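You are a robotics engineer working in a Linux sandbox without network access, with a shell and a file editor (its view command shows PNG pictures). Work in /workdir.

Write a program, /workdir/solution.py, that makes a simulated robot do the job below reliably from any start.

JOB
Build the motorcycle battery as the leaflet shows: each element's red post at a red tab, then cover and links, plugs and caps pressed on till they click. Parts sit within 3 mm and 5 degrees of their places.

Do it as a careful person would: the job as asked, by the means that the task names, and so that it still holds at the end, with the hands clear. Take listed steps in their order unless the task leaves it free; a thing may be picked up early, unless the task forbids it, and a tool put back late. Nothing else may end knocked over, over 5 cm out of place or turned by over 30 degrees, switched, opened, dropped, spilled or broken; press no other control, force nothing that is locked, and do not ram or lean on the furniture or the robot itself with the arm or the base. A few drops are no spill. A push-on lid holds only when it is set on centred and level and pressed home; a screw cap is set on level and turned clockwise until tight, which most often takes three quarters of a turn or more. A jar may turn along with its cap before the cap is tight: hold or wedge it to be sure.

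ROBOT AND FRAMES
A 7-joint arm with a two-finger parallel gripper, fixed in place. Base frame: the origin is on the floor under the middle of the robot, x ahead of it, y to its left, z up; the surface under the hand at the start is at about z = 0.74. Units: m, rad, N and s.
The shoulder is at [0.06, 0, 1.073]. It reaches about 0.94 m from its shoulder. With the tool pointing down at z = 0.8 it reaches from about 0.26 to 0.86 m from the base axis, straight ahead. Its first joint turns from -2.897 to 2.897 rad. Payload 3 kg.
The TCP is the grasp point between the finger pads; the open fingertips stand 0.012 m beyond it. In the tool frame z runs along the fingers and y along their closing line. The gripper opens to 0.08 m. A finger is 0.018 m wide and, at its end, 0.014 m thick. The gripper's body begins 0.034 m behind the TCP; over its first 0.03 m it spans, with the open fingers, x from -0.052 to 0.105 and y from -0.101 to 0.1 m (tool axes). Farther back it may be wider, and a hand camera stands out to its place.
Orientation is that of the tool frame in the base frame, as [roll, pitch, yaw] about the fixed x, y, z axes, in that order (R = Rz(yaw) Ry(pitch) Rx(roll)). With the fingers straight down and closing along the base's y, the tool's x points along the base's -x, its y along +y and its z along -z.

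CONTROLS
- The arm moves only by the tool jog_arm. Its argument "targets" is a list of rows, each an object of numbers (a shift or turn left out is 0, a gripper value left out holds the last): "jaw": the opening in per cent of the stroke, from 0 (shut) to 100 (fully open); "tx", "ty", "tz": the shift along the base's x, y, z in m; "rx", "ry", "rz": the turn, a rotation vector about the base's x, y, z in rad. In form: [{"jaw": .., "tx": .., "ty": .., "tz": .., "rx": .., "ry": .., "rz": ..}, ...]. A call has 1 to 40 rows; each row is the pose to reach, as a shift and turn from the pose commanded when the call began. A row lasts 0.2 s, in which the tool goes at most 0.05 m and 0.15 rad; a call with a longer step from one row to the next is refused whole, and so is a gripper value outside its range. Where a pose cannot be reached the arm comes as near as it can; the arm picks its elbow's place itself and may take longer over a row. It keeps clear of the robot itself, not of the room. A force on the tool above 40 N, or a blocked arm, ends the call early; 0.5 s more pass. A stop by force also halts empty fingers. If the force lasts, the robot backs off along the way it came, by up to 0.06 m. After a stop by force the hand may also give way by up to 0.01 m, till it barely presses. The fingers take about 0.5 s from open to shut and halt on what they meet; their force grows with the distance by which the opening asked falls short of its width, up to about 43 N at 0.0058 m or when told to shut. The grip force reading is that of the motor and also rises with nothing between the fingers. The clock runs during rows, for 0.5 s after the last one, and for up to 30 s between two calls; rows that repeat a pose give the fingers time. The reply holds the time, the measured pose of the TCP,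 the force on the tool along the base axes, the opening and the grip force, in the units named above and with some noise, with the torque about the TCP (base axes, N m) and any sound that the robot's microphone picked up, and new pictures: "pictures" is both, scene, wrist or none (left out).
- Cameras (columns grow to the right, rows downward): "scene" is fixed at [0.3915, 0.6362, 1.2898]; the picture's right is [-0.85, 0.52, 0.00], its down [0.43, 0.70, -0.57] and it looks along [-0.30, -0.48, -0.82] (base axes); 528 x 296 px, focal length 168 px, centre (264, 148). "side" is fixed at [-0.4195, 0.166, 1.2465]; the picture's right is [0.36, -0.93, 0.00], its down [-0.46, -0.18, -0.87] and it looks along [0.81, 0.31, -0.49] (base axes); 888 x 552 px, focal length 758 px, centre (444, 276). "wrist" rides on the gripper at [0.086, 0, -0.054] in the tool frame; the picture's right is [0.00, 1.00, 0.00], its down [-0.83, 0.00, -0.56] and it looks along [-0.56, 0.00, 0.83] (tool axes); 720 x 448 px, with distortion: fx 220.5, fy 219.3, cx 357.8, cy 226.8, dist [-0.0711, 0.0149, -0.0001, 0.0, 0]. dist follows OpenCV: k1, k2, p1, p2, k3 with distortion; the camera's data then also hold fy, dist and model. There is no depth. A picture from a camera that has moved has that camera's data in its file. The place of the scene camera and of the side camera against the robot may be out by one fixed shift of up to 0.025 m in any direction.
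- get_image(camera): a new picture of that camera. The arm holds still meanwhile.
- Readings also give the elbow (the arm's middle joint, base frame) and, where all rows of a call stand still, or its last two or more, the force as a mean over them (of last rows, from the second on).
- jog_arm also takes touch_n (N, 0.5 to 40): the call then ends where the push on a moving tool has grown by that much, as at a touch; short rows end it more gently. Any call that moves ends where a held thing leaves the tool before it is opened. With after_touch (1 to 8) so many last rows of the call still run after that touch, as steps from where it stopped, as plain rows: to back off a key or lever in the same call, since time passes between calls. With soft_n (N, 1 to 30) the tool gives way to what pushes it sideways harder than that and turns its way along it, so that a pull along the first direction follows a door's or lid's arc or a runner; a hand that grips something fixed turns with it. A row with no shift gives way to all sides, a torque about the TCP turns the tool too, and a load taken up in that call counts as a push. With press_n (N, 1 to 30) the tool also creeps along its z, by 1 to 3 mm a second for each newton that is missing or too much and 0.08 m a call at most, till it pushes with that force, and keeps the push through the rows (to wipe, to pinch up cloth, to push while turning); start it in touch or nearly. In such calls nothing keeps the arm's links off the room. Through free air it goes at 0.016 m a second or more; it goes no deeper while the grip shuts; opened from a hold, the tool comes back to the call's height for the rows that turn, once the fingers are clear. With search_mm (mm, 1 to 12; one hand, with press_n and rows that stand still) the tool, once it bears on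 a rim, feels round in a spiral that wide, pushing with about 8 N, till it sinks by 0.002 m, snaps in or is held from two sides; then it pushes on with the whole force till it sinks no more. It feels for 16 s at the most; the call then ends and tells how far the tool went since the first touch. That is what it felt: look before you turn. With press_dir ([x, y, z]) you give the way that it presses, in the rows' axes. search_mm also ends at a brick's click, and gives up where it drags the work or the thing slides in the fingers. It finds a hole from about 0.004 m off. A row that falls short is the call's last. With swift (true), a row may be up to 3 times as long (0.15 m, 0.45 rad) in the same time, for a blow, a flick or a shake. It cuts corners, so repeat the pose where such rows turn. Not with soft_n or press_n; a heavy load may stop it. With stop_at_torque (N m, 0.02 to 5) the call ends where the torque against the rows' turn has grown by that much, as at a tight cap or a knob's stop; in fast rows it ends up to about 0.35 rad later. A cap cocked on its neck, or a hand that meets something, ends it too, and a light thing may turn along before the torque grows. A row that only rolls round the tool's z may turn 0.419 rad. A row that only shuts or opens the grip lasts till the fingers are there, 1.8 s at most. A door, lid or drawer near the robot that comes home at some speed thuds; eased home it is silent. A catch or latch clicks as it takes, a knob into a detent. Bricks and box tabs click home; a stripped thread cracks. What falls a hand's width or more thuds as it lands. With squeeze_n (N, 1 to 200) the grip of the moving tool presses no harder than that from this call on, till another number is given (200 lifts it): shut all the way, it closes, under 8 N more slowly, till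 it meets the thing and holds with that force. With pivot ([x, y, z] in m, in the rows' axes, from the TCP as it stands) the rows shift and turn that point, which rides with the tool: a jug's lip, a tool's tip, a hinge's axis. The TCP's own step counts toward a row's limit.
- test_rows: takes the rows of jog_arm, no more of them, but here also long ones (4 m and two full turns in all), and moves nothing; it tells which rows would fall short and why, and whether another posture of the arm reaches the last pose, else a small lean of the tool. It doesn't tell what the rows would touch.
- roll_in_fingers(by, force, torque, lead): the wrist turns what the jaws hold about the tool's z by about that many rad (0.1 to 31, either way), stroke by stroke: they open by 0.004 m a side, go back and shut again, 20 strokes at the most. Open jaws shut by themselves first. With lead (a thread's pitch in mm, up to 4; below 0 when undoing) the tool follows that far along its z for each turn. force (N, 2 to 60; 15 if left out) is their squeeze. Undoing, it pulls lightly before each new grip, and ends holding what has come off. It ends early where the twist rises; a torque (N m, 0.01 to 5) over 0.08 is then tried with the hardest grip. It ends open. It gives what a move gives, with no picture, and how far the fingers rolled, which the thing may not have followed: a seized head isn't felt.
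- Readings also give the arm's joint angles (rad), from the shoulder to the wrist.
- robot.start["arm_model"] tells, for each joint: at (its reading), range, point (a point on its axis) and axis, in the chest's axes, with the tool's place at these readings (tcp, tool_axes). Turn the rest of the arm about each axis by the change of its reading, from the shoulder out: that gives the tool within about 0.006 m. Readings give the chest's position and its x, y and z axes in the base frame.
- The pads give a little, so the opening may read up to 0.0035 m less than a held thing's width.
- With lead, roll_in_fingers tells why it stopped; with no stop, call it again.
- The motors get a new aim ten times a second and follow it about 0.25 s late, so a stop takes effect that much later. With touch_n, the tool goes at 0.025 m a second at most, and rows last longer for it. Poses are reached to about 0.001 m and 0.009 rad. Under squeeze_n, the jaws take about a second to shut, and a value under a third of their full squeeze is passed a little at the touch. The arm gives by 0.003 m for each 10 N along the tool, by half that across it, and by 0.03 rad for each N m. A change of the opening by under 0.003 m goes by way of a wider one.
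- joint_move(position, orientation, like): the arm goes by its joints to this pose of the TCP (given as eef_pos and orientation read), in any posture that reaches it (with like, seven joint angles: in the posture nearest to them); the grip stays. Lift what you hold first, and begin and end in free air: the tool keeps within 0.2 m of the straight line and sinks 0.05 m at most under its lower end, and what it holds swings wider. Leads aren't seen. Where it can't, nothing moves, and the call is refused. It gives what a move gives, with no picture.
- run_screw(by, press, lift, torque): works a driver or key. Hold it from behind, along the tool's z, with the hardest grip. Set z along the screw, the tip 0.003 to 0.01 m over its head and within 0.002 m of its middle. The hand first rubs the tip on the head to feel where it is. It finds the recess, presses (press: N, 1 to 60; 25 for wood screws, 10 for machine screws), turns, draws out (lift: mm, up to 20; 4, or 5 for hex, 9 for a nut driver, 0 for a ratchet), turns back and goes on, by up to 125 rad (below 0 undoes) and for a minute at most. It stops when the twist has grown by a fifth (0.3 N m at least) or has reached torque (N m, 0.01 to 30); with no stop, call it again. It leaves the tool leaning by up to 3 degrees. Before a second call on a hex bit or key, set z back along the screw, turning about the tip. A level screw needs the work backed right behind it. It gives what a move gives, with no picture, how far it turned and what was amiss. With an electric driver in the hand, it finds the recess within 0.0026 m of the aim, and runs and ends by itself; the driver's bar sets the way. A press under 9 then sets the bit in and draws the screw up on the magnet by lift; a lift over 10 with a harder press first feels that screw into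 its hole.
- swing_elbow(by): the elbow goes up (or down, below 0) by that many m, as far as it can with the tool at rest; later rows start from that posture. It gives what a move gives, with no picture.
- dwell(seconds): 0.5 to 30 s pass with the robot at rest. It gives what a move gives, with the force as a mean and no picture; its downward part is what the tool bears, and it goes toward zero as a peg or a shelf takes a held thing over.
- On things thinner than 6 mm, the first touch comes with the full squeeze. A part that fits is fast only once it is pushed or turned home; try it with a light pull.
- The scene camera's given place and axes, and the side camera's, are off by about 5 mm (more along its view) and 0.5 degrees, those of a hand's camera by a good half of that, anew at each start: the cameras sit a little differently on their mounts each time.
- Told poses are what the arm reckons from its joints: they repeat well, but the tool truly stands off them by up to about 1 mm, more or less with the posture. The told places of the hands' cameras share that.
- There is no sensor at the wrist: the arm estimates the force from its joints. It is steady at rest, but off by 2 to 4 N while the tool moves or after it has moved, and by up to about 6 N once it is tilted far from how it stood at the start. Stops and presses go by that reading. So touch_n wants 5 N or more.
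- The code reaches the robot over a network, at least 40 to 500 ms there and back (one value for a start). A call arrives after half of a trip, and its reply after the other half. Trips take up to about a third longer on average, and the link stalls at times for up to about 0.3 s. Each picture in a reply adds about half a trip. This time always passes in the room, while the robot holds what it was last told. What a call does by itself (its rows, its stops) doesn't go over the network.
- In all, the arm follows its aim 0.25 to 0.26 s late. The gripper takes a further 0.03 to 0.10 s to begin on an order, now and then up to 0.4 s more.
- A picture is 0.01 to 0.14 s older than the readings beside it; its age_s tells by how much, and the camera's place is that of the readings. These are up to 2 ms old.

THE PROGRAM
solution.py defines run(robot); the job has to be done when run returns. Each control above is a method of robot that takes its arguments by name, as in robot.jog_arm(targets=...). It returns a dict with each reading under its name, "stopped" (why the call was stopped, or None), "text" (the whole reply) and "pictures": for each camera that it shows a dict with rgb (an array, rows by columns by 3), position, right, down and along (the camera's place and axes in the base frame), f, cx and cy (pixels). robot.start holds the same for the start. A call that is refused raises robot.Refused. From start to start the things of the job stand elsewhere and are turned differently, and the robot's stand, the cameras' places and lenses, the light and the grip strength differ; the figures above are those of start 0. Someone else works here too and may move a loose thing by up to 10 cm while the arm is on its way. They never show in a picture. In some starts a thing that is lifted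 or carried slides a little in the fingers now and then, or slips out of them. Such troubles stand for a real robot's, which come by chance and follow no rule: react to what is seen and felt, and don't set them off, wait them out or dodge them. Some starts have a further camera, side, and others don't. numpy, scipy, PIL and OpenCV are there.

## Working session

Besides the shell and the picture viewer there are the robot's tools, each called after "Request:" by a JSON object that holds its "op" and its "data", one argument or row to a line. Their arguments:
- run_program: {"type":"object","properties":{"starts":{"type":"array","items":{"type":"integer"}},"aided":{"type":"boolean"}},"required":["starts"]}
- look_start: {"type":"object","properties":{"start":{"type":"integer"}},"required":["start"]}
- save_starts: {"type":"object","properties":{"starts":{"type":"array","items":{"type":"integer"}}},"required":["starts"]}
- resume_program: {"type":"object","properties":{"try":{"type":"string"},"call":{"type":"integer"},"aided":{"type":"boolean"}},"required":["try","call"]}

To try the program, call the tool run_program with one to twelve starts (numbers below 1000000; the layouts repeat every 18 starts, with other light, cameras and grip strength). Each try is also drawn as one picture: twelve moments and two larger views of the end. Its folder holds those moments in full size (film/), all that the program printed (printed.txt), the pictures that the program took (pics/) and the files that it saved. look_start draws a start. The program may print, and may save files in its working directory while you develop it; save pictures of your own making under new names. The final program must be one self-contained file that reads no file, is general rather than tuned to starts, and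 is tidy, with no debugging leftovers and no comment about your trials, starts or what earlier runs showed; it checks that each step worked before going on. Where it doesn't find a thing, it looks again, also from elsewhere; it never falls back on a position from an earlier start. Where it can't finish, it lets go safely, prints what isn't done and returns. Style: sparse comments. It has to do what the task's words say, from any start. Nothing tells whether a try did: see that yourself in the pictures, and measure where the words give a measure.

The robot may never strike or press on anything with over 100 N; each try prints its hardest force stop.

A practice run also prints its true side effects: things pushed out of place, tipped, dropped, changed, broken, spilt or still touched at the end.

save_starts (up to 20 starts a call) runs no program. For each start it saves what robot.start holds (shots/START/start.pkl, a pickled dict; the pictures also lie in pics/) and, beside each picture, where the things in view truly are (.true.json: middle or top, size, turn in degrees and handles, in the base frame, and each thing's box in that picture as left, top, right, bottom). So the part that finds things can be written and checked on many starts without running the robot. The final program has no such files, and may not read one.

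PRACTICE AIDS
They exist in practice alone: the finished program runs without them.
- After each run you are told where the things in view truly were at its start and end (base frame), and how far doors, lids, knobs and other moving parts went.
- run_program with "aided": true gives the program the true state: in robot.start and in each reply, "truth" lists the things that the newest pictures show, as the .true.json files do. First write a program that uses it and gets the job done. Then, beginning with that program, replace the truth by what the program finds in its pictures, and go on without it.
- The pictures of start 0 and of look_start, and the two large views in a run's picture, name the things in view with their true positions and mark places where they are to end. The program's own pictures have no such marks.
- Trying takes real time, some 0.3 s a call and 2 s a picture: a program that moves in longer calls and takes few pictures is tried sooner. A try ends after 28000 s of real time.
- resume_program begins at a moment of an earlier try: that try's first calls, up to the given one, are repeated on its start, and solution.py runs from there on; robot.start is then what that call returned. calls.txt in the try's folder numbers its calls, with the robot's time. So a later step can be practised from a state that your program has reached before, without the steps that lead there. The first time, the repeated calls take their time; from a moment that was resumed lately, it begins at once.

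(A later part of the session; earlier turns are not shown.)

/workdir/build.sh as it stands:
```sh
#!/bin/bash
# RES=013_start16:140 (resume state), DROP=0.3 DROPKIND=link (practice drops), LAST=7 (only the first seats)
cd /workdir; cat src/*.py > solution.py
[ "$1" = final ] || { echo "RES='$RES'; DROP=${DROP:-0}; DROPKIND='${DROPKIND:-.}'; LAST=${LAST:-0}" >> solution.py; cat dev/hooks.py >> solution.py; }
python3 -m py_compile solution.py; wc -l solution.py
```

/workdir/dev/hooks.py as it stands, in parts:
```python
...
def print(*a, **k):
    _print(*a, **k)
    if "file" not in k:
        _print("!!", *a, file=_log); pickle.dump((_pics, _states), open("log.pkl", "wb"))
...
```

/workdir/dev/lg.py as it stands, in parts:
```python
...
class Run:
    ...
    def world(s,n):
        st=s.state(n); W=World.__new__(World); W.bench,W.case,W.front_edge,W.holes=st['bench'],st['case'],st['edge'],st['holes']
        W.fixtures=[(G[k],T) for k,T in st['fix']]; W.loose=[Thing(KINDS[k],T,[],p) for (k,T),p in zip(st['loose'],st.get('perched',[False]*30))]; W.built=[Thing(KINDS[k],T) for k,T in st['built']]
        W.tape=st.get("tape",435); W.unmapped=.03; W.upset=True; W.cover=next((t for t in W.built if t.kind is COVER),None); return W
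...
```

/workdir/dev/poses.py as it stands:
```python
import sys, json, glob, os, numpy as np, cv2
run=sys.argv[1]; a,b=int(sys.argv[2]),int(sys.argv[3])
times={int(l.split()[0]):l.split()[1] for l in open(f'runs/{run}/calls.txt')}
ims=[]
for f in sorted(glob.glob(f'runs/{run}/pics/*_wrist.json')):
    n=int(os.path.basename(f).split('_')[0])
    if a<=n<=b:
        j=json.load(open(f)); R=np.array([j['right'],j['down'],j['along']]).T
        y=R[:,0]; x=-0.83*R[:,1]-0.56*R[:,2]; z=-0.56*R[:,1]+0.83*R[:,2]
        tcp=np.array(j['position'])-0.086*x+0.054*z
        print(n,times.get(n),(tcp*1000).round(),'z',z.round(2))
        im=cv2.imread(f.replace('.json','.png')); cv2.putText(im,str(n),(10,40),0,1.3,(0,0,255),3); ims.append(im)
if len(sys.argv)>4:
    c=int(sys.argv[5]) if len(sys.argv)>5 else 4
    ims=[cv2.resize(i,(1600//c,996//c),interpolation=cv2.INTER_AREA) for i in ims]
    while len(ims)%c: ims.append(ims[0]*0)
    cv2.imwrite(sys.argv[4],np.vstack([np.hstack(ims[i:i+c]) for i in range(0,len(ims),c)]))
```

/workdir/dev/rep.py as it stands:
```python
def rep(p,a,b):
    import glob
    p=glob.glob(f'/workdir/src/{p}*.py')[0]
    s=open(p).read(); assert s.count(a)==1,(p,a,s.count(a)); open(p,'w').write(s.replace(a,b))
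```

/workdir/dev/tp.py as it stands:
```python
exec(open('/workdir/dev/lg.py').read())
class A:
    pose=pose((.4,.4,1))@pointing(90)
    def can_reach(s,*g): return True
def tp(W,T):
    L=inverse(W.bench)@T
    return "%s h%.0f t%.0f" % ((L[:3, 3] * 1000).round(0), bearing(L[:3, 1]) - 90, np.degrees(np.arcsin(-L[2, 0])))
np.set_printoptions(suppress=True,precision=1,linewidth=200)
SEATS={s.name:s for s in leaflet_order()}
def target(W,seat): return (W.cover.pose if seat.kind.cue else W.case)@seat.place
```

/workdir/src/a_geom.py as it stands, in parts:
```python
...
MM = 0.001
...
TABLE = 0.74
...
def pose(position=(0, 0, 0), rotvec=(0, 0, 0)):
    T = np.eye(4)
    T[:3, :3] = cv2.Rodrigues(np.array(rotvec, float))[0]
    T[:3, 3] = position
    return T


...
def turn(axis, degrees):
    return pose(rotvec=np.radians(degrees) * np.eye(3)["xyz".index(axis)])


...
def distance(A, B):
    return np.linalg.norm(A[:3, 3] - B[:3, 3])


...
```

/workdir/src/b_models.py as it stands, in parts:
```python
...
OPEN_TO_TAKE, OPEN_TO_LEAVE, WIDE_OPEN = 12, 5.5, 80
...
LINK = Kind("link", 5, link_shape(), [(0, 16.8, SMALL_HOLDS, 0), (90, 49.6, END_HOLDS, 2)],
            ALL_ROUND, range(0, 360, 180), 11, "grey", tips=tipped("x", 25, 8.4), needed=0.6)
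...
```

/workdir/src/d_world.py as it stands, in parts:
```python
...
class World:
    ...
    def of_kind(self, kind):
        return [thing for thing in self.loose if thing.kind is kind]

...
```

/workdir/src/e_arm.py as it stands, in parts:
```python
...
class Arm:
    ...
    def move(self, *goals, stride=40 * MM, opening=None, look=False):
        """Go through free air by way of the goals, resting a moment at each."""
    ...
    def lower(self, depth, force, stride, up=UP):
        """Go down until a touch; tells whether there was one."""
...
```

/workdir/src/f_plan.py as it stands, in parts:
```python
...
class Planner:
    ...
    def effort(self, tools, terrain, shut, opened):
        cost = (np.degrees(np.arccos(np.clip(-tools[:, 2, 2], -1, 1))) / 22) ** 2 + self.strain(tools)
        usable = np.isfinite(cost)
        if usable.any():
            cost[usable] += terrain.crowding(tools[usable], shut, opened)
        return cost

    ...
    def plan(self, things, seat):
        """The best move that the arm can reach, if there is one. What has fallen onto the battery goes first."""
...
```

```bash
cd /workdir && sed -n 144,180p runs/024_start24/trace.txt | cut -c1-170; grep -l "plan cover.*haul" runs/02[56]*/trace.txt; grep -h "press_n" runs/02[56]*/trace.txt | cut -c1-170
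```

```text
   plan cover [281.5  99.1  13. ] up1 cost12.3 pick [190.5  73.5  28.4] h-150 t-10 place [173.7  37.1  28.4] h-150 t-10 haul cpu1.1
121 t246/335 23  [163.1  54.8 204.6] h-202 t-5 w79.8 F [-1.4  1.7 -1.2]  
122 t250/339 15 {'pictures': 'wrist'} [190.5  73.5 108. ] h-150 t-10 w79.8 F [-0.2  1.1 -0.5]  
   saw [0, 1, 5, 6, 1, 1] cpu1.3
   plan cover [281.8  99.4  13. ] up1 cost12.4 pick [190.7  74.   28.4] h-150 t-10 place [173.9  37.7  28.4] h-150 t-10 haul cpu0.8
125 t254/345 6  [191.1  74.5  54.3] h-150 t-10 w0.0 F [ 0.4  1.1 -0.4]  
126 t259/348 21 {'touch_n': 10} [191.6  74.6  28.2] h-150 t-10 w0.0 F [-1.1 -2.2  7.3]  
127 t260/349 1  [190.6  74.2  37.8] h-150 t-10 w0.0 F [ 0.1 -1.1  0.2]  
129 t262/352 5  [190.6  74.3 126.8] h-150 t-10 w0.0 F [-0.9 -0.8 -0.9]  
130 t267/356 22 {'pictures': 'wrist'} [263.3  28.6 126.6] h75 t15 w80.0 F [ 0.1  0.7 -1. ]  
   saw [0, 1, 5, 6, 1, 1] cpu0.6
   plan cover [281.6  99.2  13. ] up1 cost12.4 pick [190.5  73.9  28.4] h-150 t-10 place [173.8  37.6  28.4] h-150 t-10 haul cpu0.9
133 t274/365 24 {'pictures': 'wrist'} [190.2  73.9 108.6] h-150 t-10 w80.0 F [-0.8  0.9  0.4]  
   saw [0, 1, 5, 6, 1, 1] cpu0.9
   plan cover [281.7 100.   13. ] up1 cost12.4 pick [190.6  74.7  28.4] h-150 t-10 place [173.9  38.4  28.4] h-150 t-10 haul cpu0.9
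136 t278/370 6  [190.6  74.4  53.1] h-150 t-10 w0.0 F [ 0.5  0.6 -0.1]  
137 t283/374 21 {'touch_n': 10} [191.7  75.1  28.6] h-150 t-10 w0.0 F [-1.1  1.7  8.5]  
138 t284/375 1  [191.1  74.   36.2] h-150 t-10 w0.0 F [-0.5  0.9  0.1]  
140 t286/377 5  [190.7  74.  127.7] h-150 t-10 w0.0 F [ 0.4  0.6 -1.9]  
141 t291/382 22 {'pictures': 'wrist'} [263.   29.3 126. ] h75 t15 w80.0 F [-1.3  0.5  0.7]  
   saw [0, 1, 5, 6, 1, 1] cpu0.7
   plan cover [281.9  99.1  13. ] up1 cost12.4 pick [190.8  73.7  28.4] h-150 t-10 place [174.   37.4  28.4] h-150 t-10 haul cpu0.7
144 t298/391 24 {'pictures': 'wrist'} [191.   73.1 108.2] h-150 t-10 w80.0 F [ 1.5 -0.2 -1.6]  
   saw [0, 1, 5, 6, 1, 1] cpu1.1
   plan cover [282.1 100.2  13. ] up1 cost12.5 pick [191.   74.8  28.4] h-150 t-10 place [174.3  38.5  28.4] h-150 t-10 haul cpu0.9
147 t302/397 6  [191.1  74.7  53.7] h-150 t-10 w0.0 F [-0.3  0.9 -1.4]  
148 t308/400 21 {'touch_n': 10} [191.7  75.6  28.5] h-150 t-10 w0.0 F [-1.7  0.   1. ] touch21 
149 t311/406 15 {'press_dir': [0, 0, -1], 'press_n': 14} [175.9  43.   28.6] h-150 t-11 w0.0 F [ 1.7  5.6 12.6]  
150 t312/407 1  [174.5  38.8  32.3] h-150 t-10 w0.0 F [ 0.3  0.9 -2.1]  
152 t314/409 5  [174.5  38.6 137.9] h-150 t-10 w0.0 F [1.4 0.6 0.2]  
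153 t319/414 22 {'pictures': 'wrist'} [253.6  17.2 138. ] h75 t5 w80.0 F [-0.8 -0.1 -1.7]  
   saw [0, 1, 5, 6, 1, 1] cpu1.2
   plan cover [265.   64.1  13. ] up1 cost6.7 pick [199.6  73.2  28. ] h-188 t0 place [-66.2  -0.1 127.2] h-180 t0 seat cpu0.3
156 t325/422 19 {'pictures': 'wrist'} [200.   73.2 107.5] h-188 t-0 w80.0 F [-0.4  0.1  0.6]  
   saw [0, 1, 5, 6, 1, 1] cpu1.1
   plan cover [265.7  64.5  13. ] up1 cost6.5 pick [200.3  73.5  28. ] h-188 t0 place [-66.2  -0.1 127.2] h-180 t0 seat cpu0.3
159 t329/426 7  [200.   73.1  50. ] h-188 t-0 w33.9 F [-0.8  0.7 -0.4]  
runs/025_start42/trace.txt
runs/025_start50/trace.txt
runs/026_start40/trace.txt
runs/026_start44/trace.txt
runs/026_start45/trace.txt
runs/026_start47/trace.txt
runs/026_start48/trace.txt
runs/026_start52/trace.txt
150 t313/329 19 {'press_dir': [0, 0, -1], 'press_n': 24} [-197.4  103.1   59.9] h-269 t1 w0.0 F [ 3.3 -1.7 25.9]  
136 t297/288 15 {'press_dir': [0, 0, -1], 'press_n': 14} [223.7  14.4  29.1] h60 t16 w0.0 F [ 3.8  2.7 13.8]  
144 t326/314 15 {'press_dir': [0, 0, -1], 'press_n': 14} [187.4  61.7  28.7] h60 t10 w0.0 F [ 1.3  2.1 15.2]  
133 t278/561 12 {'press_dir': [0, 0, -1], 'press_n': 14} [173.9  20.5  28.6] h-150 t-11 w0.0 F [ 5.1 -0.1 13.1]  
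189 t388/679 22 {'press_dir': [0, 0, -1], 'press_n': 14} [189.9  99.8  29.5] h61 t21 w0.0 F [ 2.5  0.2 12.9]  
139 t310/574 19 {'press_dir': [0, 0, -1], 'press_n': 14} [214.8  26.3  28.6] h61 t10 w0.0 F [ 0.1  4.2 13. ]  
137 t276/545 14 {'press_dir': [0, 0, -1], 'press_n': 14} [185.6  11.1  28.8] h-149 t-10 w0.0 F [ 1.4  5.1 13.2]  
170 t391/615 20 {'press_dir': [0, 0, -1], 'press_n': 14} [192.9 -12.   27.8] h-150 t-5 w0.0 F [-1.2  5.1 15.2]  
153 t331/564 19 {'press_dir': [0, 0, -1], 'press_n': 14} [278.3 -14.3  28.6] h74 t11 w0.0 F [ 4.2  2.5 13.7]  
```

```bash
cd /workdir && for f in 6 8 10 14 22; do echo "touch_n $f: total $(grep -h "{'touch_n': $f}" runs/02[56]*/trace.txt | wc -l), without touch $(grep -h "{'touch_n': $f}" runs/02[56]*/trace.txt | grep -v "touch[0-9]" | wc -l)"; done; grep "{'touch_n': [68]}" runs/02[56]*/trace.txt | grep -v "touch[0-9]" | cut -c1-150 | head -40; echo; grep -h "stopover" runs/02[56]*/trace.txt | awk 'NR%2==0' | cut -c1-170
```

```text
touch_n 6: total 41, without touch 2
touch_n 8: total 468, without touch 0
touch_n 10: total 17, without touch 8
touch_n 14: total 62, without touch 0
touch_n 22: total 1, without touch 0
runs/025_start39/trace.txt:137 t286/308 37 {'touch_n': 6} [-201.8   52.8  104.3] h-180 t-50 w0.0 F [2.9 0.6 0.2]  
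runs/025_start50/trace.txt:516 t1177/1297 16 {'touch_n': 6} [ 359.5 -166.1   19. ] h90 t45 w17.5 F [-0.6 -2.1  6.6]  

   plan link [149.6 -30.7  11.5] up1 cost11.7 pick [149.6 -30.7  15. ] h-181 t15 place [320. -96.  15.] h54 t15 stopover cpu3.3
   plan plug [ 94.1 -97.    9.1] up0 cost26.8 pick [  94.1 -100.5   16.6] h89 t15 place [ 361.7 -159.    16.6] h-240 t15 stopover cpu4.4
   plan plug [ 360.8 -156.2    9.1] up0 cost18.5 pick [ 356.4 -149.    16.6] h-239 t-45 place [ 300.  -163.5   22. ] h90 t45 stopover cpu3.4
   plan link [172.1 -48.3  11.5] up1 cost9.0 pick [172.1 -48.3  13.5] h-200 t0 place [320.  -96.   13.5] h-222 t0 stopover cpu2.8
   plan plug [117.3 -99.3   9.1] up0 cost26.1 pick [ 117.2 -102.8   16.6] h89 t15 place [ 361.7 -159.    16.6] h-240 t15 stopover cpu4.8
   plan plug [ 360.2 -157.4    9.1] up0 cost17.8 pick [ 355.7 -150.2   16.6] h-239 t-45 place [ 300.  -163.5   22. ] h-270 t45 stopover cpu3.6
   plan link [429.8 -29.1  11.5] up1 cost16.0 pick [422.3 -29.   16. ] h-181 t-35 place [320.  -96.   21.2] h-222 t-10 stopover cpu3.2
   plan link [403.3 -46.3  11.5] up1 cost11.7 pick [399.  -52.5  17. ] h55 t20 place [ 295.  -101.6   17. ] h48 t20 stopover cpu1.8
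   plan plug [ 103.1 -196.7   13.5] up-1 cost34.7 pick [ 105.7 -203.8   17. ] h-250 t55 place [ 338.3 -153.    16.6] h-240 t-35 stopover cpu5.1
   plan plug [ 340.2 -156.7    9.1] up0 cost19.3 pick [ 344.6 -164.    16.6] h-59 t-45 place [ -60.  -163.5   22. ] h90 t45 stopover cpu3.8
   plan link [144.9  76.7  11.5] up1 cost12.4 pick [150.8  81.4  16. ] h-142 t10 place [ 295.6 -102.1   16. ] h54 t10 stopover cpu2.8
   plan plug [ 136.  -173.     9.1] up0 cost18.2 pick [ 135.4 -181.4   16.6] h85 t45 place [374.3 -91.2  22. ] h-220 t-45 stopover cpu4.8
   plan plug [ 356.9 -152.     9.1] up0 cost19.2 pick [ 361.1 -159.4   16.6] h-61 t-45 place [ 300.  -163.5   22. ] h-270 t45 stopover cpu4.0
   plan link [170.6 -24.   11.5] up1 cost11.5 pick [178.1 -24.   16. ] h-180 t0 place [ 305.6 -101.    16. ] h-222 t0 stopover cpu2.2
   plan plug [  62.2 -184.     9.1] up0 cost18.4 pick [  59.8 -192.1   16.6] h73 t45 place [332.6 -94.7  22. ] h-190 t-45 stopover cpu3.6
   plan plug [ 362.8 -157.4    9.1] up0 cost25.2 pick [ 365.8 -159.2   16.6] h-210 t0 place [ 300.  -159.5   16.6] h-270 t0 stopover cpu3.7
   plan plug [ 301.1 -158.3    9.1] up0 cost18.9 pick [ 301.1 -166.8   16.6] h-269 t40 place [ -53.  -158.6   22. ] h-20 t-50 stopover cpu3.6
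   plan plug [ 360.5 -162.5   13.5] up-1 cost36.4 pick [ 360.6 -170.    17. ] h-270 t50 place [ 300.  -152.5   16.6] h-270 t-40 stopover cpu3.8
   plan plug [ 300.1 -160.6    9.1] up0 cost20.9 pick [ 300.  -152.1   16.6] h-270 t-45 place [ 360.  -163.5   22. ] h90 t45 stopover cpu4.1
   plan plug [ 299.8 -160.4    9.1] up0 cost21.0 pick [ 299.8 -151.9   16.6] h90 t-45 place [ 360.  -163.5   22. ] h90 t45 stopover cpu4.2
   plan plug [ 299.6 -160.7    9.1] up0 cost21.1 pick [ 299.7 -152.2   16.6] h89 t-45 place [ 360.  -163.5   22. ] h90 t45 stopover cpu3.8
   plan plug [ 299.7 -156.5    9.1] up0 cost18.9 pick [ 299.7 -165.    16.6] h-269 t40 place [ -53.  -158.6   22. ] h-20 t-50 stopover cpu3.9
   plan plug [ 360.2 -163.5   13.5] up-1 cost36.4 pick [ 360.3 -171.    17. ] h-270 t50 place [ 300.  -152.5   16.6] h-270 t-40 stopover cpu3.7
   plan plug [ 300.5 -156.8    9.1] up0 cost18.9 pick [ 300.7 -165.3   16.6] h-269 t40 place [ -53.  -158.6   22. ] h-20 t-50 stopover cpu4.1
   plan plug [ 300.4 -156.6   10. ] up0 cost19.3 pick [ 299.5 -164.8   17.8] h-91 t-48 place [ 360.  -163.5   22. ] h90 t40 stopover cpu3.2
   plan link [170.9 -57.1  11.5] up1 cost11.6 pick [174.9 -63.4  16. ] h-238 t0 place [ 315.6 -164.1   16. ] h54 t0 stopover cpu3.5
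   plan link [279.6 -40.7   8.4] up0 cost16.6 pick [280.6 -39.6  15.9] h-132 t-40 place [ -78.1 -159.7   15.8] h-222 t25 stopover cpu2.9
   plan link [230.6 -98.2  11.5] up1 cost9.5 pick [230.6 -98.2  13.5] h80 t0 place [320.  -96.   13.5] h-222 t0 stopover cpu2.8
   plan link [158.2  -8.7  11.5] up1 cost10.2 pick [164.2 -13.3  17. ] h-217 t20 place [ 360.8 -103.5   17. ] h-264 t20 stopover cpu2.5
   plan link [421.7 -71.4  11.5] up1 cost15.4 pick [421.7 -71.4  16.5] h33 t25 place [304.1 -90.4  18.5] h54 t0 stopover cpu2.8
   plan plug [170.5 -91.1   9.1] up0 cost30.8 pick [162.5 -88.2  16.6] h-200 t10 place [ 352.6 -151.7   16.6] h-210 t10 stopover cpu4.5
   plan plug [ 300.9 -176.     9.1] up0 cost21.2 pick [ 292.9 -173.1   16.6] h-200 t-35 place [ -58.7 -188.4   22. ] h-260 t55 stopover cpu4.7
   plan link [ 415.5 -142.9   11.5] up1 cost12.6 pick [ 411.3 -149.1   17. ] h55 t20 place [ 332.5 -156.    17. ] h0 t20 stopover cpu1.7
   plan link [159.8 -21.2  11.5] up1 cost18.9 pick [162.7 -28.1  22. ] h-67 t-40 place [ 340.8 -163.5   22. ] h-84 t-40 stopover cpu2.4
   plan link [152.1 -67.5  11.5] up1 cost12.4 pick [152.1 -67.5  15. ] h-199 t15 place [ 340. -156.   15.] h54 t15 stopover cpu2.1
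   plan link [309.4  33.9  11.5] up1 cost12.3 pick [309.4  33.9  15. ] h24 t15 place [320. -98.  15.] h-222 t15 stopover cpu4.1
   plan link [353.3 -37.9  11.5] up1 cost11.9 pick [353.3 -37.9  15. ] h52 t15 place [300. -96.  15.] h90 t15 stopover cpu2.8
```

```bash
cd /workdir && cat dev/slips.py; python3 dev/slips.py 'runs/02[3-6]*' | cut -c1-200 | tail -70; cat dev/lg.py
```

```text
import re,glob,sys
for f in sorted(glob.glob('runs/%s*/trace.txt'%sys.argv[1])):
    L=[l.rstrip() for l in open(f) if not l.startswith('   saw') and not l.startswith('   batt')]
    for i,l in enumerate(L):
        if 'left the tool' in l and not l.startswith('!!'):
          try:
            j=max(k for k in range(i) if re.search(r' w(1[5-9]|2[0-3]|59|6[01]|49)',L[k]) and not re.search(r' w(1[5-9]|2[0-3]|59|6[01]|49)',L[k-1]) and L[k][0]!=' ' and L[k-1][0]!=' '); p=max(k for k in range(i) if L[k].startswith('   plan'))
            g=lambda s:(re.search(r' t(\d+)/',s).group(1),re.sub(' +',' ',re.search(r'(\[[-\d. ]+\]) h',s).group(1)))
            nxt=next((L[k] for k in range(i,len(L)) if L[k].startswith('   plan')),'')
            print(f.split('/')[1],L[p][8:16],'grip',*g(L[j]),'call',l.split()[0],'+%d'%(int(l.split()[0])-int(L[j].split()[0])),*g(l),re.search(r'row \d+',l).group(0),'/%s'%l.split()[2],'->',re.sub(' +',' ',nxt[8:45]))
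          except Exception as e: print(f,l[:80],e)
"""load a run of the full program: view(n), world state(n)"""
import sys,time; sys.path.insert(0,'/workdir/dev')
from dv import *
G=globals(); src(G,'a_','b_','c_','d_','e_','f_','g_')
KINDS={k.name:k for k in (ELEMENT,COVER)+SMALL_KINDS}
class Run:
    def __init__(s,name):
        s.d=sorted(glob.glob(f'/workdir/runs/{name}*'),key=len)[0]
        p,s.states=pickle.load(open(s.d+'/log.pkl','rb')); s.pics={l['n']:l for l in p}
    def state(s,n): return s.states[max([k for k in s.states if k<=n] or [min(s.states)])]
    def reply(s,n):
        l=s.pics[n]; l['pictures']['wrist']['rgb']=cv2.imread(s.d+'/v%04d.png'%n)[...,::-1]; return l
    def view(s,n):
        l=s.reply(n); st=s.state(max(n,6)); return View(l['pictures']['wrist'],tool_pose(l),l['width'],st['mount'],st['gain'])
    def world(s,n):
        st=s.state(n); W=World.__new__(World); W.bench,W.case,W.front_edge,W.holes=st['bench'],st['case'],st['edge'],st['holes']
        W.fixtures=[(G[k],T) for k,T in st['fix']]; W.loose=[Thing(KINDS[k],T,[],p) for (k,T),p in zip(st['loose'],st.get('perched',[False]*30))]; W.built=[Thing(KINDS[k],T) for k,T in st['built']]
        W.tape=st.get("tape",435); W.unmapped=.03; W.upset=True; W.cover=next((t for t in W.built if t.kind is COVER),None); return W
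    def held(s,n):
        h=s.state(n)['held']; return h and Thing(KINDS[h[0]],h[1])
def draw(v,bodies,col=(255,0,255),im=None):
    im=np.ascontiguousarray(v.rgb.clip(0,255).astype(np.uint8)) if im is None else im
    for s,T in bodies:
        if not len(s.points): continue
        i,_,_=visible_edges(v,s,T,[])
        for p in v.project(carry(T,s.points[i])): cv2.circle(im,tuple((p*16).astype(int).tolist()),6,col,-1,cv2.LINE_AA,4)
    return im
def ov(view,items,size=480,pad=12,box=None,reach=1.5,gamma=1):
    F=[(find_edges(view,s,T,b,reach),T) for s,T,b in items]
    px=np.vstack([view.project(carry(T,f[0])) for f,T in F]); st=np.concatenate([f[3] for f,T in F]); got=np.vstack([f[1] for f,T in F])
    if box is None:
        if not len(px): return np.zeros((size,size,3),np.uint8)
        lo=np.maximum(px.min(0)-pad,0).astype(int);hi=np.minimum(px.max(0)+pad,view.size).astype(int)
    else: lo,hi=np.array(box[:2]),np.array(box[2:])
    k=size/max(hi-lo)
    im=cv2.resize(255*(view.rgb[lo[1]:hi[1],lo[0]:hi[0]]/255)**gamma,None,fx=k,fy=k,interpolation=cv2.INTER_CUBIC).clip(0,255).astype(np.uint8)
    for p,s,q in zip(px,st,got):
        ok=s>0.3 and np.linalg.norm(p-q)<0.8
        cv2.circle(im,tuple((((p-lo+.5)*k-.5)*16).astype(int).tolist()),20,(0,255,0) if ok else (255,0,255),-1,cv2.LINE_AA,4)
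    return im
def d6(T): return np.r_[T[:3, 3] * 1000, np.degrees(rotvec(T))].round(1)
```

```bash
cd /workdir && python3 dev/slips.py '02[3-6]' | cut -c1-170 | tail -50
```

```text
023_start19 link [ 2 grip 399 [ 290. -139.6 26.8] call 184 +3 403 [127.4 -64.7 173.7] row 7 /14 -> link [ 272.6 -134.2 11.5] up1 cost1
023_start19 link [32 grip 1989 [321.4 -97.2 25.3] call 781 +3 1994 [ 210.7 -130.9 49.6] row 7 /7 -> link [ 222.2 -140.7 25.7] up1 cost1
023_start22 element  grip 181 [-269.9 55.9 112.3] call 77 +1 184 [-269.9 56. 242.2] row 6 /6 -> element [-268.9 54.9 61.5] up1 co
023_start22 link [17 grip 870 [372.7 -90.4 26.4] call 358 +16 913 [174.8 -64.2 76.2] row 4 /4 -> link [-34.6 4.2 136.9] up1 cost1.2 
023_start22 link [-3 grip 1215 [-358.6 -173.1 15.8] call 466 +1 1217 [-358.5 -172.9 79.9] row 4 /4 -> link [-367. -149.4 14. ] up1 cost1
023_start22 link [ - grip 1311 [-219.4 -205.7 24.6] call 524 +20 1358 [-363.5 -183. 32.3] row 7 /7 -> link [-369.4 -182.9 8.4] up0 cost1
023_start27 link [33 grip 753 [331.2 -13.9 26.1] call 331 +1 755 [331. -14.1 171.5] row 6 /6 -> link [163. 74.6 11.5] up1 cost1.8 
023_start27 link [ 3 grip 1322 [ 198.1 -207.4 75. ] call 595 +20 1366 [ 250.6 -158.7 84.8] row 11 /20 -> link [263. -93.5 8.4] up0 cost45.6
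023_start27 link [26 grip 1322 [ 198.1 -207.4 75. ] call 682 +107 1592 [262.8 -93.9 73.7] row 4 /4 -> 
023_start31 element  grip 116 [-339.9 -75.4 111.5] call 53 +1 119 [-340.5 -75.5 242.4] row 6 /6 -> element [-339.4 -74. 61.5] up1 co
023_start31 link [ 3 grip 425 [ 356.9 -178.3 24.2] call 215 +2 431 [ 61. -35.1 169.9] row 18 /24 -> link [328.1 -47.2 11.5] up1 cost0.9 
023_start31 link [ 3 grip 1068 [ 241.8 -207.6 75.4] call 506 +17 1104 [ 272.9 -200.3 75.8] row 13 /17 -> 
024_start18 element  grip 159 [-269.8 58.5 112.3] call 63 +1 162 [-270.8 58.1 241.8] row 6 /6 -> element [-270. -70.9 60.5] up1 co
024_start18 element  grip 351 [-270.6 59.8 111.6] call 140 +1 354 [-270.5 59.7 241.9] row 6 /6 -> element [-201.5 -73.9 61.5] up1 co
024_start18 link [21 grip 900 [218.2 -36.2 26.6] call 364 +1 903 [219.4 -36.5 203.4] row 7 /7 -> link [233.8 -33.4 11.5] up1 cost1.1 
024_start18 plug [30 grip 1481 [ 294.8 -103.9 16.4] call 614 +2 1486 [ 273.5 -131.7 92.4] row 8 /25 -> plug [314.1 -74.4 9.1] up0 cost23.0
024_start18 plug [ 2 grip 1596 [ 200.6 -205.5 24.3] call 666 +2 1600 [ 82.9 -74.4 204.9] row 7 /13 -> plug [-237.7 -5.8 14.4] up-0 cost
024_start19 link [43 grip 387 [434.2 -30.6 26.2] call 181 +3 390 [434.3 -30.1 66.3] row 1 /11 -> link [427.4 -22.7 11.7] up1 cost3.0 
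024_start19 link [29 grip 554 [299.8 -96.1 25.2] call 254 +2 556 [299.5 -96.5 199.7] row 7 /7 -> link [ 285. -122.5 8.4] up0 cost1
024_start19 blue cap grip 1535 [-186.7 -174.7 16.9] call 688 +2 1540 [ 19.4 -188. 86.1] row 11 /28 -> 
024_start31 element  grip 134 [-339.7 56.2 111.8] call 62 +1 137 [-339.8 55.8 242.4] row 6 /6 -> element [-339.1 56.5 61.5] up1 co
024_start31 element  grip 261 [-199.6 55.9 112.2] call 128 +1 263 [-199.1 55.3 242.1] row 6 /6 -> element [-200.1 57.1 68.3] up1 co
024_start31 link [17 grip 405 [173. -55.8 24.3] call 200 +1 407 [173.5 -55.1 188.5] row 7 /7 -> link [241. -33.2 11.5] up1 cost0.9 
024_start31 link [ 3 grip 836 [ 354.7 -181.3 24.3] call 389 +2 841 [ 261.1 -125. 204.2] row 8 /27 -> link [ 323.2 -162.7 11.5] up1 cost1
024_start31 link [29 grip 1309 [299.6 -96.5 24.9] call 596 +2 1314 [ 34.8 -26.4 204.6] row 10 /12 -> link [160.3 -59.5 11.5] up1 cost1.7 
025_start36 cover [2 grip 245 [208.6 68.5 27.5] call 133 +1 247 [208.5 68.6 173.6] row 6 /6 -> cover [269.5 69.7 13. ] up1 cost5.6
025_start36 link [ 3 grip 296 [ 377.5 -130.1 24.4] call 161 +1 299 [ 376.8 -130.2 205.8] row 7 /7 -> link [ 398.4 -159.8 11.5] up1 cost1
025_start36 link [26 grip 389 [262.5 -49.8 25.8] call 215 +1 391 [262.4 -49.7 205.3] row 7 /7 -> link [264.4 -51.5 11.5] up1 cost1.2 
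025_start37 element  grip 104 [-339.8 -77.2 111.6] call 44 +1 107 [-339.8 -77.7 242. ] row 6 /6 -> element [-339.5 53.7 61.1] up1 co
025_start37 cover [2 grip 319 [191.8 116. 29.2] call 141 +1 322 [191.8 116.2 174.6] row 6 /6 -> cover [260.4 109.3 13. ] up1 cost4.1
025_start37 link [43 grip 470 [433.3 -28.1 25.8] call 215 +2 476 [ 82.1 26. 206.4] row 12 /15 -> link [225.4 3.3 11.5] up1 cost1.5 
025_start38 cover [2 grip 261 [229.5 137.2 27.8] call 126 +2 265 [ 76.5 88. 174.7] row 6 /13 -> cover [286.8 109.8 13. ] up1 cost4.1
025_start39 element  grip 190 [-199.4 52.9 112.5] call 96 +2 193 [-200.5 53. 241.7] row 1 /22 -> element [-200.6 -78.3 61.2] up1 co
025_start39 element  grip 378 [-271.6 52.6 112. ] call 184 +1 380 [-272.7 52.7 243. ] row 6 /6 -> element [-269.5 55.3 61.5] up1 co
025_start42 plug [   grip 722 [ 57. -166.5 26.2] call 368 +2 727 [ 36.9 -82.3 173. ] row 8 /13 -> plug [ 51.2 -144.7 27.5] up1 cost1
026_start40 link [28 grip 351 [279.7 -57.8 26.1] call 177 +2 356 [ 97.5 -12. 208.1] row 9 /18 -> link [241.5 26.4 11.5] up1 cost3.3 
026_start40 link [24 grip 403 [241.8 25.8 26.2] call 199 +1 406 [241.8 26.2 208.1] row 7 /7 -> link [233.9 29.6 11.5] up1 cost2.7 
026_start40 link [ 3 grip 523 [ 320.9 -158.2 23.8] call 259 +1 525 [ 320.6 -157.8 204.6] row 7 /7 -> link [ 320.4 -158.8 11.5] up1 cost0
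026_start44 element  grip 131 [-340.7 51.5 112.3] call 63 +1 133 [-341.1 50.8 242.1] row 6 /6 -> element [-340.5 53.1 61.5] up1 co
026_start44 element  grip 196 [-270.3 52.5 111.9] call 97 +1 199 [-270.8 52.1 242.2] row 6 /6 -> element [-269.1 53.5 61.5] up1 co
026_start44 link [25 grip 495 [250.6 -44.9 24.6] call 249 +2 500 [150.1 -5.4 205.6] row 10 /19 -> link [378.4 13.1 11.5] up1 cost3.6 
026_start46 element  grip 142 [-269.4 58.2 112.2] call 61 +1 145 [-269.4 58.4 241.7] row 6 /6 -> element [-270.3 57.4 61.5] up1 co
026_start46 plug [ 1 grip 741 [ 171.7 -173.8 24.4] call 346 +2 746 [ 4.5 -18.9 205.3] row 9 /13 -> plug [ -43.1 -137.3 13.5] up1 cost1
026_start48 element  grip 176 [-271.5 -72.5 112.6] call 78 +1 178 [-271.6 -72.7 242.7] row 6 /6 -> element [-270.5 -71.2 61.5] up1 co
026_start53 element  grip 68 [-339.7 -76.8 112.1] call 28 +1 71 [-340.2 -77.4 235.7] row 6 /6 -> element [-338.9 -75.1 61.5] up1 co
026_start53 element  grip 126 [-341.1 53.5 112.5] call 61 +1 129 [-341.2 53.3 242.7] row 6 /6 -> element [-269.5 -76.1 61.5] up1 co
026_start53 link [35 grip 508 [353.2 -38. 14.5] call 260 +2 513 [299.9 -96. 75.2] row 9 /9 -> link [307.1 -90.7 11.5] up1 cost1.2 
```

```bash
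cd /workdir && python3 - <<'EOF'
import sys; sys.path.insert(0,'dev')
from rep import rep
rep('g_','''        if arm.lower(31 * MM, 10, 1.5 * MM):
''','''        if arm.lower(42 * MM, 9, 1.5 * MM) and abs(arm.pose[2, 3] - move.pick[2, 3]) < 6 * MM:
''')
rep('f_','''        leavings, retaking = [], []
        # By the table's edge the hand can lean further, but a part may roll off.
        for inset, rests in ((30, upright), (55, upright), (80, upright), (140, upright), (80, lying)):
''','''        leavings, retaking, spots = [], [], []
        # By the table's edge the hand can lean further, but a part may roll off.
        for inset, rests in ((30, upright), (55, upright), (80, upright), (140, upright), (220, upright), (80, lying)):
''')
rep('f_','''                retaking += [level] * (len(leavings) - len(retaking))
''','''                retaking += [level] * (len(leavings) - len(retaking))
                spots += [spot] * (len(leavings) - len(spots))
''')
rep('f_','''            total = taking + leaving + onward
            s, g =''','''            further = [self.further(thing, spot) for spot in spots]
            total = taking + leaving + onward + np.array(further)[:, None]
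            s, g =''')
rep('f_','''    def detours(self, things, terrains, seating):
''','''    def further(self, thing, spot):
        """A cost for how much further a part is carried if it goes to the case by way of a spot."""
        case = self.world.case
        return (distance(thing.pose, spot) + distance(spot, case) - distance(thing.pose, case)) / 0.12

    def detours(self, things, terrains, seating):
''')
rep('f_','''                leaving = self.effort(places, terrain, width, width + OPEN_TO_TAKE)
''','''                leaving = self.effort(places, terrain, width, width + OPEN_TO_TAKE)
                leaving += [self.further(thing, place) for place in places]
''')
EOF
cat > /tmp/t1.py <<'EOF'
exec(open('/workdir/dev/tp.py').read())
R=Run('026_start40')
# state with four links built
ns=[n for n in sorted(R.states) if sum(k=='link' for k,_ in R.states[n]['built'])==4]
W=R.world(ns[0]); P=Planner(W,A())
link=W.of_kind(LINK)[0]
for xy,yaw in (((.945,-.105),45),((.916,-.086),-66),((.93,-.1),80),((.93,-.1),0),((.868,-.054),32),((.826,.033),45)):
    link.pose=pose((*xy,TABLE))@turn('z',yaw)
    for k in (0,1):
        old=Planner.further
        if not k: Planner.further=lambda *a:0
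        t=time.time(); m=P.plan([link],target(W,SEATS['link 4-5'])); Planner.further=old
        print(xy,yaw,k,m and (m.way,round(m.cost,1),tp(W,m.pick),tp(W,m.place)),round(time.time()-t,1))
EOF
python3 /tmp/t1.py
```

```text
(0.945, -0.105) 45 0 ('pinch', np.float64(58.1), '[448. -81.  17.] h-150 t-35', '[-372. -190.   17.] h-135 t-35') 6.4
(0.945, -0.105) 45 1 ('pinch', np.float64(58.2), '[448. -81.  17.] h-150 t-35', '[343. -98.  17.] h-180 t-35') 5.4
(0.916, -0.086) -66 0 ('stopover', np.float64(17.6), '[429. -80.  16.] h69 t30', '[304. -92.  19.] h54 t5') 5.9
(0.916, -0.086) -66 1 ('stopover', np.float64(17.7), '[429. -80.  16.] h69 t30', '[304. -92.  19.] h54 t5') 4.4
(0.93, -0.1) 80 0 ('stopover', np.float64(17.4), '[442. -84.  16.] h-145 t-35', '[ 340. -158.   21.] h-222 t-10') 4.6
(0.93, -0.1) 80 1 ('stopover', np.float64(17.6), '[442. -84.  16.] h-145 t-35', '[300. -98.  21.] h-174 t-10') 4.5
(0.93, -0.1) 0 0 ('stopover', np.float64(15.0), '[443. -85.  23.] h45 t30', '[ -59. -165.   23.] h-264 t30') 4.2
(0.93, -0.1) 0 1 ('stopover', np.float64(15.3), '[443. -85.  23.] h45 t30', '[ 301. -105.   23.] h-264 t30') 4.3
(0.868, -0.054) 32 0 ('seat', np.float64(3.3), '[372. -91.  26.] h77 t15', '[ 34. -26. 140.] h-180 t15') 0.3
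(0.868, -0.054) 32 1 ('seat', np.float64(3.3), '[372. -91.  26.] h77 t15', '[ 34. -26. 140.] h-180 t15') 0.3
(0.826, 0.033) 45 0 ('seat', np.float64(1.3), '[281. -59.  24.] h90 t5', '[ 34. -26. 139.] h-180 t5') 0.3
(0.826, 0.033) 45 1 ('seat', np.float64(1.3), '[281. -59.  24.] h90 t5', '[ 34. -26. 139.] h-180 t5') 0.3
```

```bash
cd /workdir && ./build.sh
```

```text
2273 solution.py
```

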